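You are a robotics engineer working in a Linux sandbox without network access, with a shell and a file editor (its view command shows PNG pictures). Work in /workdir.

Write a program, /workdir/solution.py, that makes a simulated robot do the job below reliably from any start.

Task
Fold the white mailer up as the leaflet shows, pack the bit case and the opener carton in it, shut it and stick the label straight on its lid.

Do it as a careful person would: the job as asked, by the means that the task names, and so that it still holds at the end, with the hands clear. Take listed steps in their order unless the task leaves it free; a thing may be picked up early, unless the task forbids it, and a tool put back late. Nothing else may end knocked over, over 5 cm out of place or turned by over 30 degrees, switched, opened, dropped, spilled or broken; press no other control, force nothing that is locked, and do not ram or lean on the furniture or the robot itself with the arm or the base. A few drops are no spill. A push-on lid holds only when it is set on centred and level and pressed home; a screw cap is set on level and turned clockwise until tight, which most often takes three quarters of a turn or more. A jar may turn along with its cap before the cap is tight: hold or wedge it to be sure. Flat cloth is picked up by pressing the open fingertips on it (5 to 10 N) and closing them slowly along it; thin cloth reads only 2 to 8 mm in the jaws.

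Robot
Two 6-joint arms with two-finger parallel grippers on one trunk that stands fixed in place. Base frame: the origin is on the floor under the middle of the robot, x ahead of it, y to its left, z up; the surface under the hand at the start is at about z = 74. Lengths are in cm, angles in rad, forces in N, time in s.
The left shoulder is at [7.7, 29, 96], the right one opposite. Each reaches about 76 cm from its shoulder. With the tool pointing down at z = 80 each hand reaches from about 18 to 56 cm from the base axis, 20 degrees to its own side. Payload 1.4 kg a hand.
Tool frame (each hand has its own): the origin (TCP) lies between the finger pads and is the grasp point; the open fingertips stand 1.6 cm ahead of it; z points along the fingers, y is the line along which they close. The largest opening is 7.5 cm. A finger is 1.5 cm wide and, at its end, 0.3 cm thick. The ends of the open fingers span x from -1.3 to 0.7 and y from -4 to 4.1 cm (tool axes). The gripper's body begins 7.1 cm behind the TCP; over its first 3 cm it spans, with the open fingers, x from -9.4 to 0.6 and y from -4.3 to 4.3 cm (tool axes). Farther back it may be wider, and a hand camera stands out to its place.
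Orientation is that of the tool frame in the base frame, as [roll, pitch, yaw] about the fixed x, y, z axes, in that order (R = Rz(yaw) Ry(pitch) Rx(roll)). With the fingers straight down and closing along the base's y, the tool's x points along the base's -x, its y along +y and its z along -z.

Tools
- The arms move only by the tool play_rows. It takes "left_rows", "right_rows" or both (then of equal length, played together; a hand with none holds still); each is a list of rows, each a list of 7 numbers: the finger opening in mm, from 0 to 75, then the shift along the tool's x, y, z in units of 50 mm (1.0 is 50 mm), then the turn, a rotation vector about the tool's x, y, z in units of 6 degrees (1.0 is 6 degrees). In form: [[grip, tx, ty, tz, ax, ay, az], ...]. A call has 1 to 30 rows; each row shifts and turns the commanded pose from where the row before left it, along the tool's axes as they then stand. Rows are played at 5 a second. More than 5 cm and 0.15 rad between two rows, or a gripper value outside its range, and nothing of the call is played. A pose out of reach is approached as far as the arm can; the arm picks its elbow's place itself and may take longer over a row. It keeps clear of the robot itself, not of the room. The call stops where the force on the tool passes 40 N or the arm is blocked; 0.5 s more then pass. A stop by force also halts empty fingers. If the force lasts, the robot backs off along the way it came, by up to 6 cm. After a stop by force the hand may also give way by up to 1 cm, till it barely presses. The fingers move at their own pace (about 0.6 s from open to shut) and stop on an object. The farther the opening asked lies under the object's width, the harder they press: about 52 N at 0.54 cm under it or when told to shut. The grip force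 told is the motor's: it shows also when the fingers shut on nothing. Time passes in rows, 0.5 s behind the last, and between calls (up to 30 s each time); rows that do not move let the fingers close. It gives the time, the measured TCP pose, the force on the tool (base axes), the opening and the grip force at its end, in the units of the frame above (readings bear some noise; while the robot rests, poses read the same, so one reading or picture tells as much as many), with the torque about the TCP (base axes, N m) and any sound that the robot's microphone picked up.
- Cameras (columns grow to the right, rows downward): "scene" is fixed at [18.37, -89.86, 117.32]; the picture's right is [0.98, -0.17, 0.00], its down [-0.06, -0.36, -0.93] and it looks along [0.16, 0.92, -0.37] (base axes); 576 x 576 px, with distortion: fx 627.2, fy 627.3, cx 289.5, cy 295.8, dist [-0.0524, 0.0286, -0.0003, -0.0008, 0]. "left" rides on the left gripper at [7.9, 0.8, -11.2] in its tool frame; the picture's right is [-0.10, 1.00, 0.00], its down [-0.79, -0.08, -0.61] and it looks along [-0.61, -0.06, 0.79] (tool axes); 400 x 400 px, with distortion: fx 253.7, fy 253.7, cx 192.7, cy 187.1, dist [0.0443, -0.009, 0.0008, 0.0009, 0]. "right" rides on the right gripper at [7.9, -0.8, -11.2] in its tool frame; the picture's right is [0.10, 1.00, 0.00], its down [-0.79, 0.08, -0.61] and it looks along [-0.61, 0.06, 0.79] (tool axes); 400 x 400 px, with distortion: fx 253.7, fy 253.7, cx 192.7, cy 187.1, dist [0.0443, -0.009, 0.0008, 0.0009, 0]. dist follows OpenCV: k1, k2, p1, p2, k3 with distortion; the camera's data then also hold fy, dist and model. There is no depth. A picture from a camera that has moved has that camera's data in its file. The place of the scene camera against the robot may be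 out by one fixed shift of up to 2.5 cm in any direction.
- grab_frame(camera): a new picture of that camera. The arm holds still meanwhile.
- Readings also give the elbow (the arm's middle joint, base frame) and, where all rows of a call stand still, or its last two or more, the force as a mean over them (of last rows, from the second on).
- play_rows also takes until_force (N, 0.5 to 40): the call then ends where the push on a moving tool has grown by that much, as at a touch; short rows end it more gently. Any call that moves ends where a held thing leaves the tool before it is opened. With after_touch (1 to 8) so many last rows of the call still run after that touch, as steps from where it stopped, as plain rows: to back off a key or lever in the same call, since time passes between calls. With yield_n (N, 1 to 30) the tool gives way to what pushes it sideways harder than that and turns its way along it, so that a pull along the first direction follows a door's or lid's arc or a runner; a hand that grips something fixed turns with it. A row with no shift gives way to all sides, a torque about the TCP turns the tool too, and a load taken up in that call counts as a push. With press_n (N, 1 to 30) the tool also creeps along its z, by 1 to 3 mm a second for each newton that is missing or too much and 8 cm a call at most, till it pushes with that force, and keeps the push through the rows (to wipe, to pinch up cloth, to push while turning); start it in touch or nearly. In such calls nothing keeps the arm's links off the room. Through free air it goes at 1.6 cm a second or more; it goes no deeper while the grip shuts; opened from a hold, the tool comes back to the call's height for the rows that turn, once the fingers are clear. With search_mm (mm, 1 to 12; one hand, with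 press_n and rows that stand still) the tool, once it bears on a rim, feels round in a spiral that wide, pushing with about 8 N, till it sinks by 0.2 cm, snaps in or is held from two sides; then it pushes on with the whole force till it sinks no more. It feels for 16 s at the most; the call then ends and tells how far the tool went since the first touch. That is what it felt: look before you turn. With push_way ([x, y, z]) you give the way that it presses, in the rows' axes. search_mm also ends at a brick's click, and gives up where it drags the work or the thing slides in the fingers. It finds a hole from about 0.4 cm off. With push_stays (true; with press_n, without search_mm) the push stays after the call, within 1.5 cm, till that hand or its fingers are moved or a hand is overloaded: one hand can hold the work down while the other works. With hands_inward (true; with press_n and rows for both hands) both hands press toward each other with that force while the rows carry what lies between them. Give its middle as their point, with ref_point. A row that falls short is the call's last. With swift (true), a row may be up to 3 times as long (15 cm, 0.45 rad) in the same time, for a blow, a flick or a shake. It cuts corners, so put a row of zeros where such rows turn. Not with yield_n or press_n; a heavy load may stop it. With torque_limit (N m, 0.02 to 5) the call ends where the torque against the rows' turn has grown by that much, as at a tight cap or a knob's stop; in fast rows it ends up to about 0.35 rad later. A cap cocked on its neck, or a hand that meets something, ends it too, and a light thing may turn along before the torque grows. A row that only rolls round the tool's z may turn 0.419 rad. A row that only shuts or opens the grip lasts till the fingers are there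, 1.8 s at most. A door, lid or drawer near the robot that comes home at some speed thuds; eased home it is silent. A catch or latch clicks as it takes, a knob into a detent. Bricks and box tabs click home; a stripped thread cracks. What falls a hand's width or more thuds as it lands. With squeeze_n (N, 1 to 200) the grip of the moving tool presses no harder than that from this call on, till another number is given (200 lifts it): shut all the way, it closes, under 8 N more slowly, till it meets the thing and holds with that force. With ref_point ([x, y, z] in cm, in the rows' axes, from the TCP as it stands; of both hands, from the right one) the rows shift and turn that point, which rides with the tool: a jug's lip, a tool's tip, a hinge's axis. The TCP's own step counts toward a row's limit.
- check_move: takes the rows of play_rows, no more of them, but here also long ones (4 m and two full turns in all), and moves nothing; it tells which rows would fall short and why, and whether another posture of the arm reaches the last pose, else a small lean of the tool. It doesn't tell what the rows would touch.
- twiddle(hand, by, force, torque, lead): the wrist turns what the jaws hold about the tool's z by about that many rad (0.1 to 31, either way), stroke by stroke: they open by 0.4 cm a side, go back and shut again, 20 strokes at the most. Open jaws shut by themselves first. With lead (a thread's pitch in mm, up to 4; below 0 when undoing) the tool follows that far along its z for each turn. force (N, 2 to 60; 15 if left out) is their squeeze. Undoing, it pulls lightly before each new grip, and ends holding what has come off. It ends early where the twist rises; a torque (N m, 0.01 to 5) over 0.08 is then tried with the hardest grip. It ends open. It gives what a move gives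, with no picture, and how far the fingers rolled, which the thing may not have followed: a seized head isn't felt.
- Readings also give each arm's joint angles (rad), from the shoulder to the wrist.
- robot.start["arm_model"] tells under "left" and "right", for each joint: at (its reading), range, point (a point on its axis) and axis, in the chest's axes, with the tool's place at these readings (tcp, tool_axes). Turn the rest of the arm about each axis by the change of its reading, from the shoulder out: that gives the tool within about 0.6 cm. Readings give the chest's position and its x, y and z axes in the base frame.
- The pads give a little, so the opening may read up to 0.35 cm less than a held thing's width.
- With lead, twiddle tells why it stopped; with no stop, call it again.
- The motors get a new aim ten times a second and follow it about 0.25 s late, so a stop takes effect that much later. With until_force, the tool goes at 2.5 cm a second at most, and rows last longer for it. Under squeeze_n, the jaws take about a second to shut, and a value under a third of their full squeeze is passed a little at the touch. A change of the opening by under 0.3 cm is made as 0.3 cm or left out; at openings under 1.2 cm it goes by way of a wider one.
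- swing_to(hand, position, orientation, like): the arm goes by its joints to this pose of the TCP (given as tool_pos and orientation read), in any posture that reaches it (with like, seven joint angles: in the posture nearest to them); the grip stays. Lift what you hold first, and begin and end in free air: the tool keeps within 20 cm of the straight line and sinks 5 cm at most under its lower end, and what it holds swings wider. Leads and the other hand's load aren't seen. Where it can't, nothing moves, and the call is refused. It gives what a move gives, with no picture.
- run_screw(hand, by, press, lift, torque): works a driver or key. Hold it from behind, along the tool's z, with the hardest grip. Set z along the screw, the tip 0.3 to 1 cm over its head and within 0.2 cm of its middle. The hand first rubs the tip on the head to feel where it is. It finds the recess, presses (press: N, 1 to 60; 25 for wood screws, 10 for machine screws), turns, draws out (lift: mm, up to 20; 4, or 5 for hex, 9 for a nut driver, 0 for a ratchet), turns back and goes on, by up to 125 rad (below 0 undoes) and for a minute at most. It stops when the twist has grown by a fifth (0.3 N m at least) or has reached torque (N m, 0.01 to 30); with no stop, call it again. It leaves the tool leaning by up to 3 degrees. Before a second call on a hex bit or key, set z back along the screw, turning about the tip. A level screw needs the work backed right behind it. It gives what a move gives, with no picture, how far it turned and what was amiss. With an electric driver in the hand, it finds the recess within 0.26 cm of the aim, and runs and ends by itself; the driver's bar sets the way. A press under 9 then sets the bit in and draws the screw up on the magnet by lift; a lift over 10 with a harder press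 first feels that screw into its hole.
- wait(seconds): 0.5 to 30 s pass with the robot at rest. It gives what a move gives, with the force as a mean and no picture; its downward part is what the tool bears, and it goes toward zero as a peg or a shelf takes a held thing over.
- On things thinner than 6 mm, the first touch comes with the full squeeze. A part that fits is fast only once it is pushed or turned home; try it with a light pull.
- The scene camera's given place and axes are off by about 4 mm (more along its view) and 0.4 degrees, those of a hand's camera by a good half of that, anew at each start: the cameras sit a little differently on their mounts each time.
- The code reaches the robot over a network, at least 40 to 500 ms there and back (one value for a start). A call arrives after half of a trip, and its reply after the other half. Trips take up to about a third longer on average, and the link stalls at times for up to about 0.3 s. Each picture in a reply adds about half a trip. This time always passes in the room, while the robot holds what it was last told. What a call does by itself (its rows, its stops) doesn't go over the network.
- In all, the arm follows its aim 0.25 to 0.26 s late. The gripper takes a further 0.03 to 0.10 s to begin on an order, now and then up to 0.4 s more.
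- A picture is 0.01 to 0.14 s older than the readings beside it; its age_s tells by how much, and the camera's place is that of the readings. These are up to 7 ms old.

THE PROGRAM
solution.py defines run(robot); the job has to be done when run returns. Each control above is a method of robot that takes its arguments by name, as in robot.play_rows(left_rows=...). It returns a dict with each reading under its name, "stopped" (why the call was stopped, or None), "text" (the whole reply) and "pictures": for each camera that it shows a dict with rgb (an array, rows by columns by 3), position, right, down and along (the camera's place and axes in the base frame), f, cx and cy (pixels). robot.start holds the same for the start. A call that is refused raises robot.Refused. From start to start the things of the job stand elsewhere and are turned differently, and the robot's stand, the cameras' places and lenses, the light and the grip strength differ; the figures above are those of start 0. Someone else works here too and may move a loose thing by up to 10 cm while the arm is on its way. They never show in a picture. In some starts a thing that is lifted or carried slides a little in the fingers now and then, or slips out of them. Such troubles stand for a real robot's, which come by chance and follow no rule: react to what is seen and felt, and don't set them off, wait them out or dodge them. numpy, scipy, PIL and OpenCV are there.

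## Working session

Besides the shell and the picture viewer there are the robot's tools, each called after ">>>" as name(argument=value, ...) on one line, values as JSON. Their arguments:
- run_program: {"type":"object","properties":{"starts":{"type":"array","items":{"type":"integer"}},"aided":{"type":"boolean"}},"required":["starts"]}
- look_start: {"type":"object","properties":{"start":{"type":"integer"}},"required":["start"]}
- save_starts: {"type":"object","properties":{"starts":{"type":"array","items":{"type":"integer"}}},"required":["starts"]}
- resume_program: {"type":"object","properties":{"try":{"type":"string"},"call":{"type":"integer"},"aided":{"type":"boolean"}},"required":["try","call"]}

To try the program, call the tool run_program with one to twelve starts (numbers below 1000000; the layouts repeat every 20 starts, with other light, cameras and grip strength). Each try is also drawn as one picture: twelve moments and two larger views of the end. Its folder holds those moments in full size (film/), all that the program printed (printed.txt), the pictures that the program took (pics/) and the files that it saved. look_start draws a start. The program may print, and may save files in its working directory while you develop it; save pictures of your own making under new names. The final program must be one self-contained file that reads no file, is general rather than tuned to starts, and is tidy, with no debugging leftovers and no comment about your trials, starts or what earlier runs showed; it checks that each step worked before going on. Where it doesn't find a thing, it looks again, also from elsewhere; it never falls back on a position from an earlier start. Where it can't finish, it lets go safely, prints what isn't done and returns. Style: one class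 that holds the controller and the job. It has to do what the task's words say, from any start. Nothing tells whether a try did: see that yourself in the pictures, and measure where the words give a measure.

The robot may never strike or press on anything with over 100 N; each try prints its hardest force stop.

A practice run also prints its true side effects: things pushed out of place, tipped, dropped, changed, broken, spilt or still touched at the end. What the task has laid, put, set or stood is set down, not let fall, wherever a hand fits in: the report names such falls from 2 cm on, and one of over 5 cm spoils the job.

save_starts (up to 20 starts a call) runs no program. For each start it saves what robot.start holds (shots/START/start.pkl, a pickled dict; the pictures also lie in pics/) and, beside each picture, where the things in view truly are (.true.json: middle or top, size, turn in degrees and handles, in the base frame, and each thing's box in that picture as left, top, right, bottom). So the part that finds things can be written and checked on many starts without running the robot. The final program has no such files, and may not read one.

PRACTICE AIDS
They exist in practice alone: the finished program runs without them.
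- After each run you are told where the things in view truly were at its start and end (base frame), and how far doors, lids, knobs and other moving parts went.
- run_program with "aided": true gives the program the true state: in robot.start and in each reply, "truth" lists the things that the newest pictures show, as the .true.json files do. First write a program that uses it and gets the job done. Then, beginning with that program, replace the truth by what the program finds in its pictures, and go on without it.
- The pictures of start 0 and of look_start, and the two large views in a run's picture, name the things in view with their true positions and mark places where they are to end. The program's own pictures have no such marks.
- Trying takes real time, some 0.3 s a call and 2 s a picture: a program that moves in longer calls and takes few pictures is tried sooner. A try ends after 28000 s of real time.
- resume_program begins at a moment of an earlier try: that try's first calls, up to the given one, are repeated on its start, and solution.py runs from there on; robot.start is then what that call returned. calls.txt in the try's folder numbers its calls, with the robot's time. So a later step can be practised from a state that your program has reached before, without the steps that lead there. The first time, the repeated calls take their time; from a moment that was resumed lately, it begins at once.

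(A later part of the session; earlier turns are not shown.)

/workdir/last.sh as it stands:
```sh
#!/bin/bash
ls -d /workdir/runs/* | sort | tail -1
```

>>> resume_program(try="075_start11", call=36, aided=true)

```text
start 11: the program crashed; ended at 94 s after 5 calls; force stops 0; side effects: swap box lid is still touched; swap box left dust is still touched; picture: runs/076_start11/film.png
truly, at the start (base frame, cm): white mailer middle [37.8, 2.7, 74.1], turned -87.0 degrees; bit case middle [37.4, 34.9, 74.9], turned -164.0 degrees; white mailer inside top [38.2, 2.7, 74.3], turned -87.0 degrees; opener carton middle [54.1, 35.6, 74.9], turned -175.0 degrees; label middle [50.2, -30.5, 81.5], turned -74.0 degrees; white mailer left inner wall middle [36.9, 22.1, 74.1], turned to 0.0 degrees (shut 90.0, open 0.0); white mailer left wall top middle [37.0, 18.6, 74.1], turned to 0.0 degrees (shut 90.0, open 0.0); white mailer left outer wall middle [37.2, 15.1, 74.1], turned to -0.0 degrees (shut 90.0, open 0.0); white mailer left front ear middle [28.8, 13.6, 74.1], turned to -0.0 degrees (shut 90.0, open 0.0); white mailer left back ear middle [45.6, 14.4, 74.1], turned to 0.0 degrees (shut 90.0, open 0.0); white mailer left lid wing middle [54.2, 14.0, 74.1], turned to 0.0 degrees (shut 90.0, open 0.0); white mailer front wall middle [29.3, 2.3, 74.1], turned to 0.0 degrees (shut 90.0, open 0.0); white mailer back wall middle [46.3, 3.1, 74.1], turned to -0.0 degrees (shut 90.0, open 0.0); label feeder middle [54.3, -29.3, 77.7], turned -74.0 degrees; white mailer right inner wall middle [38.7, -16.7, 74.1], turned to 0.0 degrees (shut 90.0, open 0.0); white mailer lid middle [54.7, 3.5, 74.1], turned to -0.0 degrees (shut 90.0, open 0.0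)
truly, at the end (base frame, cm): white mailer middle [38.7, 2.2, 79.7], turned -82.0 degrees; white mailer inside top [39.0, 2.3, 79.9], turned -82.0 degrees; opener carton middle [54.1, 35.6, 74.9], turned -175.0 degrees; label middle [50.2, -30.5, 81.5], turned -74.0 degrees; white mailer left lid wing middle [44.6, 13.6, 91.7], turned to 4.5 degrees (shut 90.0, open 0.0); white mailer right front ear middle [32.0, -10.2, 78.4], turned to 0.1 degrees (shut 90.0, open 0.0); white mailer front wall middle [30.3, 1.1, 78.3], turned to 0.1 degrees (shut 90.0, open 0.0); white mailer lid middle [46.2, 3.2, 91.6], turned to -26.9 degrees (shut 90.0, open 0.0); white mailer tuck flap middle [49.8, 3.7, 98.8], turned to -0.9 degrees (shut 90.0, open 0.0); white mailer right outer wall middle [40.4, -10.2, 79.7], turned to 0.0 degrees (shut 90.0, open 0.0); white mailer back wall middle [43.9, 2.9, 83.8], turned to 81.1 degrees (shut 90.0, open 0.0); white mailer right wall top middle [40.8, -13.6, 79.7], turned to 0.0 degrees (shut 90.0, open 0.0); white mailer left outer wall middle [37.0, 14.6, 79.7], turned to 0.2 degrees (shut 90.0, open 0.0); white mailer right inner wall middle [41.3, -17.0, 79.7], turned to 0.0 degrees (shut 90.0, open 0.0); white mailer left front ear middle [28.9, 12.4, 78.4], turned to 0.2 degrees (shut 90.0, open 0.0); white mailer left wall top middle [36.5, 18.1, 79.7], turned to 0.0 degrees (shut 90.0, open 0.0)
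truly, parts that move: white mailer left inner wall turns from 90 (shut) to 0 (open) degrees: 0 at the start, 0 to 0 on the way, 0 at the end; white mailer left wall top turns from 90 (shut) to 0 (open) degrees: 0 at the start, 0 to 0 on the way, 0 at the end; white mailer left outer wall turns from 90 (shut) to 0 (open) degrees: -0 at the start, -0 to 0.2 on the way, 0.2 at the end; white mailer left front ear turns from 90 (shut) to 0 (open) degrees: -0 at the start, -0 to 0.2 on the way, 0.2 at the end; white mailer left back ear turns from 90 (shut) to 0 (open) degrees: 0 at the start, -78.7 to 0 on the way, -42.8 at the end; white mailer left lid wing turns from 90 (shut) to 0 (open) degrees: 0 at the start, 0 to 16.2 on the way, 4.5 at the end; white mailer front wall turns from 90 (shut) to 0 (open) degrees: 0 at the start, 0 to 0.1 on the way, 0.1 at the end; white mailer back wall turns from 90 (shut) to 0 (open) degrees: -0 at the start, -0 to 162.8 on the way, 81.1 at the end
Traceback (most recent call last):
  File "solution.py", line 5, in run
    b.todo('T3'); stepFront2(b)
                  ~~~~~~~~~~^^^
  File "/workdir/dev/pipe.py", line 279, in stepFront2
    b.mv(L,P(3),P(7.5,l=62),step=1.5); b.snap('lifted')
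    ~~~~^^^^^^^^^^^^^^^^^^^^^^^^^^^^^
  File "/workdir/dev/exp.py", line 52, in mv
    if not ok and not s.lenient: raise Halt()
                                 ^^^^^^^^^^^^
exp.Halt
```

```bash
cd /workdir && grep -v ' tip \[' $(./last.sh)/log.txt
```

```text
    placed back=94 lid=-26 Lbear=-43 Lwing=4 | box [-0.18  0.13  0.2 ] 0 0
    ready back=94 lid=-26 Lbear=-43 Lwing=4 | box [0.  0.  0.2] 0 0
!!! reach left -0.09277785217228773 [ 10.81  54.1   41.77  93.32  37.52 -62.14]
[93.5] left cmd [46.25 11.3  94.92] err [-0.12  0.06 -0.94] rot [ 0.9 -1.4  0.1] F [-8.8, 0.3, -2.4] open 0.21 ['left hand out of reach: row 6 (row 6: joint 4 at its end (1 is at the shoulder); short by 0.7 cm and 0.017 rad)']
```

```bash
cd /workdir && cat solution.py && cat dev/base.py dev/exp.py dev/ex2.py
```

```text
import sys; sys.path.insert(0,'/workdir/dev')
from pipe import *
def run(robot):
    b=Ex(robot,11,'T3'); b.quiet=('Rfear','Rbear')
    b.todo('T3'); stepFront2(b)
    b.todo('pinch3'); recentre(b); stepPinch(b,R)
    o=b.tip[L][1]
    b.mv(L,([2.6,5.5,1.5],o),([1,6,9],o),([2,20,12],ori(-40,25,-10)),free=True); b.mv(R,wallp(R,92,15)); b.snap('out')
    b.todo('ears3'); stepEars2(b,L)
    b.todo('scoop3'); stepScoop(b,L,90)
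    b.todo('half3'); stepRoll(b,L); stepHome(b,L)
    b.todo('left3')
import numpy as np, time, pickle, json, cv2
from kin import *
np.set_printoptions(suppress=True,precision=2,linewidth=200)
H=('left','right')
def pose(r,h):
    return np.array(r[h+'_tool_pos'],float), Rot.from_euler('xyz',r[h+'_orientation']).as_matrix()
def ori(yaw=0,pitch=0,roll=0):
    """fingers down; yaw about vertical, pitch>0 fingers point towards local +x, roll>0 towards local +y"""
    return Rz(yaw)@Ry(-pitch)@Rx(roll)@DOWN
class Base:
    def __init__(s,robot):
        s.robot=robot; s.r=robot.start
        s.cmd={h:pose(s.r,h) for h in H}
        s.grip={h:75. for h in H}
        st=pickle.load(open('/workdir/shots/0/start.pkl','rb'))
        s.arm={h:Arm(st['arm_model'][h]) for h in H}
        s.truth={}; s.upd(s.r); s.n=0; s.log=[]
    def upd(s,r):
        for t in r.get('truth') or []: s.truth[t['name'].replace('white mailer ','')]=t
    def q(s,h): return np.array(s.r[h+'_joint angles'])[IDX]
    def seg(s,a,b,n):
        w=logR(a[1].T@b[1])
        return [(a[0]+(b[0]-a[0])*i/n,a[1]@rv(w*i/n)) for i in range(1,n+1)]
    def path(s,h,ways,step=2.5,turn=0.12):
        out=[];a=s.cmd[h]
        for b in ways:
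            b=(np.array(b[0],float),a[1] if b[1] is None else b[1])
            n=int(max(1,np.ceil(np.linalg.norm(b[0]-a[0])/step-1e-6),np.ceil(np.linalg.norm(logR(a[1].T@b[1]))/turn-1e-6)))
            out+=s.seg(a,b,n); a=b
        return out
    def play(s,paths,grips={},quiet=False,**kw):
        n=max(len(p) for p in paths.values())
        paths={h:list(p)+[p[-1]]*(n-len(p)) for h,p in paths.items()}
        for h,g in grips.items():
            if g is not None: s.grip[h]=g
        for k in range(0,n,30):
            args={}
            for h,p in paths.items():
                a=s.cmd[h];rows=[]
                for b in p[k:k+30]:
                    rows.append([float(s.grip[h]),*map(float,a[1].T@(b[0]-a[0])/5),*map(float,np.degrees(logR(a[1].T@b[1]))/6)]); a=b
                args[h+'_rows']=rows; s.cmd[h]=a
            s.r=s.robot.play_rows(**args,**kw); s.upd(s.r)
            odd=[l for l in s.r['text'].split('\n') if not l.startswith(('left_','right_','chest','clock')) and 'joints allow' not in l]
            odd=[l[:150].replace('out of reach, approached as far as the arm can','out of reach') for l in odd if not l.startswith('stops so far') and 'changed by as much' not in l]
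            s.log.append((dict(s.cmd),{k:v for k,v in s.r.items() if k not in('pictures','text')})); pickle.dump(s.log,open('calls.pkl','wb'))
            for h in paths:
                p,R=pose(s.r,h)
                if not quiet or odd: print(f"[{s.r['clock']:.1f}] {h} cmd",s.cmd[h][0],'err',p-s.cmd[h][0],'rot',np.degrees(logR(R@s.cmd[h][1].T)).round(1),'F',s.r[h+'_contact_force'],'open',s.r[h+'_opening'],odd or '')
            if s.r['stopped'] or any('out of reach' in l for l in odd):
                for h in paths: s.cmd[h]=pose(s.r,h)
                return False
        return True
    def go(s,h,p,R=None,g=None,step=2.5,**kw):
        return s.play({h:s.path(h,[(p,R)],step)},{h:g},**kw)
    def rel(s,h,d,**kw): return s.go(h,s.cmd[h][0]+np.array(d,float),**kw)
    def pic(s,c,name=None):
        g=s.robot.grab_frame(camera=c); s.upd(g); P=g['pictures'][c]
        s.n+=1
        pickle.dump(dict(pic=P,cam=c,r={k:v for k,v in s.r.items() if k!='pictures'},truth=s.truth,cmd=s.cmd),open(f'p{s.n:02d}_{name or c}.pkl','wb'))
        return P
    def frame(s):
        m=s.truth['white mailer']; c=np.array(m['centre']); c[2]=74.
        a=m['yaw']+90
        a=(a+90)%180-90
        return c,a
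    def angles(s):
        print('   angles',{n:t['now'] for n,t in s.truth.items() if 'now' in t and abs(t['now'])>0.4},s.truth['white mailer']['centre'],s.truth['white mailer']['yaw'],s.truth['white mailer']['tilt'])
from base import *
import builtins,base
_log=open('log.txt','w')
def log(*a): builtins.print(*a,file=_log,flush=True)
base.print=log
def grav(h,q):
    p,R,P,A=afk(h,q,True)
    ms=[(1.4,(P[1]+P[2])/2,1),(1.0,(P[2]+P[3])/2,2),(0.45,(P[3]+P[4])/2,3),(0.4,P[4]+R@[0,0,2],4),(0.6,P[4]+R@[0.5,0,9],5)]
    return np.array([sum(np.cross(c-P[j],[0,0,-9.81*m])@A[j] for m,c,k in ms if k>=j)/100 for j in range(6)])
class Halt(Exception): pass
KJ=np.array([200,300,250,30,15,15.])
FR={0:([29.2,-3.4,74],8.6),3:([36.9,-8.0,74],-7.7),11:([37.8,2.7,74],2.8)}
class Exp(Base):
    lenient=False
    """poses are fingertip poses in the box frame"""
    def __init__(s,robot,start=0):
        super().__init__(robot); M=pickle.load(open('/workdir/tmp/models.pkl','rb')); s.x={h:M[start,h] for h in H}
        s.c=np.array(FR[start][0],float); s.a=FR[start][1]
        s.tip={h:s.where(h) for h in H}
    def true(s,h,p,R):
        x=s.x[h]; q=aik(h,p,R)[0]; p,R=afk(h,q+x[:6]+x[12:18]*grav(h,q)); c=np.array([35,0,74.]); Q=rv(x[21:24])
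        return Q@(p-c)+c+x[18:21],Q@R
    def read(s,h,p,R):
        a,A=p.copy(),R.copy()
        for i in range(4):
            b,B=s.true(h,a,A); a=a+p-b; A=R@B.T@A
        return a,A
    def where(s,h):
        p,R=s.true(h,*pose(s.r,h)); Q=Rz(-s.a)
        return Q@(p+R@[0,0,1.6]-s.c),Q@R
    def tocmd(s,h,p,R,F=None):
        R=Rz(s.a)@R; p,R=s.read(h,s.c+Rz(s.a)@p-R@[0,0,1.6],R)
        if F is None or not np.any(F): return p,R
        q=aik(h,p,R)[0]; _,_,P,A=afk(h,q,True)
        return afk(h,q+np.cross(A,p+R@[0,0,1.6]-P)@(Rz(s.a)@F)/100/KJ)
    def mk(s,h,ways,step):
        out=[];a=s.tip[h]; f0=a[2] if len(a)>2 else np.zeros(3)
        for b in ways:
            f=np.array(b[2] if len(b)>2 else [0,0,0],float)
            b=(np.array(b[0],float),a[1] if b[1] is None else b[1])
            n=int(max(1,np.ceil(np.linalg.norm(b[0]-a[0])/step-1e-6),np.ceil((np.linalg.norm(logR(a[1].T@b[1]))+0.012*np.linalg.norm(f-f0))/0.11-1e-6),np.ceil(np.linalg.norm(f-f0)/5)))
            out+=[(*w,f0+(f-f0)*(i+1)/n) for i,w in enumerate(s.seg(a,b,n))]; a=(*b,f); f0=f
        s.tip[h]=a; out=[s.tocmd(h,*w) for w in out]
        m=min(aik(h,*w)[1] for w in out)
        if m<0.02: log('!!! reach',h,m,np.degrees(aik(h,*min(out,key=lambda w:aik(h,*w)[1]))[0]))
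        return out
    def mv(s,h,*ways,g=None,step=2.5,free=False,**kw):
        if not isinstance(ways[0],tuple): ways=[(ways[0],ways[1] if len(ways)>1 else None)]
        ok=s.play({h:s.mk(h,ways,step)},{h:g},quiet=True,**kw)
        if not ok: s.tip[h]=s.where(h)
        p,R=s.where(h); log(f"[{s.r['clock']:.1f}]",h,'tip',p,'err',p-s.tip[h][0],np.degrees(logR(R@s.tip[h][1].T)).round(),'F',(Rz(-s.a)@s.r[h+'_contact_force']).round(),s.r[h+'_opening'])
        if not ok and not s.lenient: raise Halt()
        if free:
            p,R=pose(s.r,h); s.cmd[h]=(s.cmd[h][0]+0.6*(p-s.cmd[h][0]),rv(0.6*logR(R@s.cmd[h][1].T))@s.cmd[h][1])
        return ok
    def d(s,h,d,**kw): return s.mv(h,s.tip[h][0]+np.array(d,float),**kw)
    def angles(s,tag=''):
        m=s.truth['white mailer']
        log('   ',tag,{n.replace('left ','L').replace('right ','R').replace(' wall',''):t['now'] for n,t in s.truth.items() if 'now' in t and abs(t['now'])>0.4},'box',Rz(-s.a)@(m['centre']-s.c),round(m['yaw']+90-s.a),m['tilt'])

    def fin(s,p,R,side,g):
        """tip-centre position that puts the inner edge of the finger on tool side +-y at p"""
        return np.array(p,float)-R@[0,side*g/20,0]
    def hold(s,h,x,y,o,d=0.8,g=0):
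        s.mv(h,[x,y,6],o,g=g,free=True)
        s.mv(h,[x,y,1.4],free=True)
        z0=max(abs(o[2,0])*0.6+abs(o[2,1])*(0.2+g/20),0)
        s.mv(h,[x,y,0.26+z0-d],step=0.4)
    def reframe(s):
        m=s.truth['white mailer']; s.c=np.array([*m['centre'][:2],74.])
        if abs(m['yaw']+90-s.a)>0.7: s.a=m['yaw']+90
        s.tip={h:s.where(h) for h in H}
from exp import *
from bm import *
import os
class Count:
    def __init__(s,r): s._r=r; s.n=0; s.start=r.start; s.Refused=r.Refused
    def __getattr__(s,k):
        f=getattr(s._r,k)
        def g(**kw): s.n+=1; return f(**kw)
        return g
class Ex(Exp):
    def __init__(s,robot,start,frm=None):
        super().__init__(Count(robot),start); s.A={}; s.frm=frm; s.shots=[]
        if frm:
            d=pickle.load(open(f'/workdir/tmp/st_{frm}.pkl','rb')); s.robot.n=d.pop('calls'); s.__dict__.update(d)
    def todo(s,name):
        if s.frm==name: s.frm=None; return True
        if s.frm: return False
        pickle.dump(dict(cmd=s.cmd,grip=s.grip,truth=s.truth,tip=s.tip,c=s.c,a=s.a,calls=s.robot.n),open(f'/workdir/tmp/st_{name}.pkl','wb'))
        log('==',name,os.path.basename(os.getcwd()),'call',s.robot.n); return True
    def ang(s):
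        return {k:s.truth[v]['now'] for k,v in NAME.items() if v in s.truth}
    def angles(s,tag=''):
        m=s.truth['white mailer']
        log('   ',tag,' '.join(f'{k}={v:.0f}' for k,v in s.ang().items() if abs(v)>1.4),'| box',Rz(-s.a)@(m['centre']-s.c),round(m['yaw']+90-s.a),m['tilt'])
    def parts(s,h,tip=None):
        p,R=(tip or s.where(h))[:2]; R=Rz(s.a)@R; p=s.c+Rz(s.a)@p-R@[0,0,1.6]
        return [(a-s.c)@Rz(s.a) for a in hand(h,p,R,s.r[h+'_opening'])]
    def snap(s,tag):
        s.angles(tag); s.shots.append((tag,s.ang(),{h:s.parts(h) for h in H})); pickle.dump(s.shots,open('snaps.pkl','wb'))
    def two(s,W,G={},step=2.5,**kw):
        ok=s.play({h:s.mk(h,w,step) for h,w in W.items()},G,quiet=True,**kw)
        for h in W:
            if not ok: s.tip[h]=s.where(h)
            p,R=s.where(h); log(f"[{s.r['clock']:.1f}]",h,'tip',p,'err',p-s.tip[h][0],'F',Rz(-s.a)@s.r[h+'_contact_force'],s.r[h+'_opening'])
    def low(s,o,g=0): return abs(o[2,0])*0.6+abs(o[2,1])*(0.3+g/20)
    def hold(s,h,x,y,o,d=1.0,g=0,via=()):
        s.mv(h,*via,([x,y,2.0],o),g=g,free=True)
        s.mv(h,[x,y,0.26+s.low(o,g)-d],step=0.6)
    def press(s,h,x,y,o,N=25,via=()):
        s.mv(h,*via,([x,y,2.0],o),g=0,free=True); p=[x,y,0.1+s.low(o,0)]
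        s.mv(h,(p,o),(p,o,[0,0,-N]),step=0.7)
    def lift(s,h,edge,u,o,L_,pre,top,g=60):
        edge=np.array([*edge,0.]);u=np.array([*u,0.]); side=np.sign(o[:,1]@u)
        F=lambda p: s.fin(p,o,side,g)-o@[0.6*np.sign(-o[2,0])*min(1,abs(o[2,0])*10),0,0]
        s.mv(h,(F(edge+0.6*u+[0,0,4]),o),(F(edge+0.6*u+[0,0,1.2]),o),g=g,free=True)
        z0=F(edge)[2]
        s.mv(h,F(edge+0.6*u+[0,0,-0.7]),step=0.5)
        z=s.where(h)[0][2]-z0+0.12; log('z',round(z,2))
        s.mv(h,(F(edge+0.6*u+[0,0,z]),None),(F(edge-pre*u+[0,0,z]),None),step=0.5); s.snap('pushed')
        W=[(F(edge-L_*u+(L_-pre)*(u*np.cos(a))+EZ*np.sin(a)*(L_-pre*0.2)+[0,0,z]),None) for a in np.radians([1.5,3,4.5,6,8,*np.linspace(8,top,7)[1:]])]
        s.mv(h,*W,step=1.2); s.snap('lifted')
        s.d(h,(pre+2.5)*u+[0,0,1.5]); s.angles('released')
    def ear(s,h,n,o,top=105,r=3.3,rho=3.4,via=()):
        sg=SG[h]; A=s.ang(); k=-1 if 'fear' in n else 1
        P=lambda e,rho=rho:pt({**A,n:e},n,[k*(5.4+r),sg*(9+rho),-0.55])
        s.mv(h,*via,(P(-20)+[0,sg*4,6],o),(P(-20),o),g=0,free=True)
        s.mv(h,*[(P(e),o) for e in np.linspace(-10,top,8)],step=1.5); s.snap(n)
        s.mv(h,*[(P(e),o) for e in np.linspace(top,25,4)],(P(25)+[0,sg*3,5],o),step=2,free=True); s.angles('  rel')
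    def jaws(s,h,P1,P2,yaw=0,pitch=0,X=0):
        """(Y,z) of the inner faces of the inner and the outer fingertip"""
        sg=SG[h]; d=np.subtract(P2,P1); c=np.add(P1,P2)/2
        return ([X,sg*c[0],c[1]],Rx(sg*np.degrees(np.arctan2(d[1],d[0])))@ori(sg*yaw,pitch,0)),10*np.hypot(*d)
    def ear2(s,h,k,o,via=()):
        sg=SG[h]; P=lambda x,y,z:([k*x,sg*y,z],o)
        s.mv(h,*via,P(8.3,17,7),P(8.3,12.3,1.8),g=0,free=True)
        s.mv(h,P(4.5,12.5,2.0),P(3.0,11.3,2.5),P(2.8,9.3,3.2),P(3.4,7.6,3.6),step=1.2); s.snap('ear')
        s.mv(h,P(3.4,10,3.6),P(4,14,4),P(4,16,9),step=2,free=True); s.angles('  rel')
    def upd(s,r):
        super().upd(r)
        if r.get('truth'): s.fresh={t['name'].replace('white mailer ','') for t in r['truth']}
    def angles(s,tag=''):
        m=s.truth['white mailer']; f=lambda k:'' if NAME[k] in s.fresh else '?'
        log('   ',tag,' '.join(f'{k}={v:.0f}{f(k)}' for k,v in s.ang().items() if (abs(v)>1.4 and k not in s.quiet) or k in s.show),'| box',Rz(-s.a)@(m['centre']-s.c),round(m['yaw']+90-s.a),m['tilt'])
    quiet=();show=()
    def go(s,h,*ways,g=None,A=None,**kw):
        """free move with a clearance report"""
        g0=s.grip[h] if g is None else g; A={**s.ang(),**(A or {})}; a=s.tip[h]; worst={}
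        for b in ways:
            b=(np.array(b[0],float),a[1] if b[1] is None else b[1])
            for p,R in s.seg(a,b,int(np.linalg.norm(b[0]-a[0])/2)+1):
                Q=Rz(s.a)@R; parts=[(x-s.c)@Rz(s.a) for x in hand(h,s.c+Rz(s.a)@p-Q@[0,0,1.6],Q,g0/10)]
                for n,(w,d) in clear(parts,A,0.5).items():
                    if d<worst.get(n,(9,))[0]: worst[n]=(float(d),w,p.round())
            a=b
        if worst: log('   near',worst)
        return s.mv(h,*ways,g=g,free=True,**kw)
    def ear2(s,h,k,o,via=()):
        sg=SG[h]; P=lambda x,y,z:([k*x,sg*y,z],o)
        s.go(h,*via,P(10,16,7),P(10,11.9,2.0),g=0)
        s.mv(h,P(4.8,12.2,2.0),P(3.0,11.3,2.5),P(2.8,9.3,3.2),P(3.4,7.6,3.6),step=1.2); s.snap('ear')
        s.mv(h,P(3.4,10,3.6),P(4,14,4),P(4,16,9),step=2); s.angles('  rel')
```

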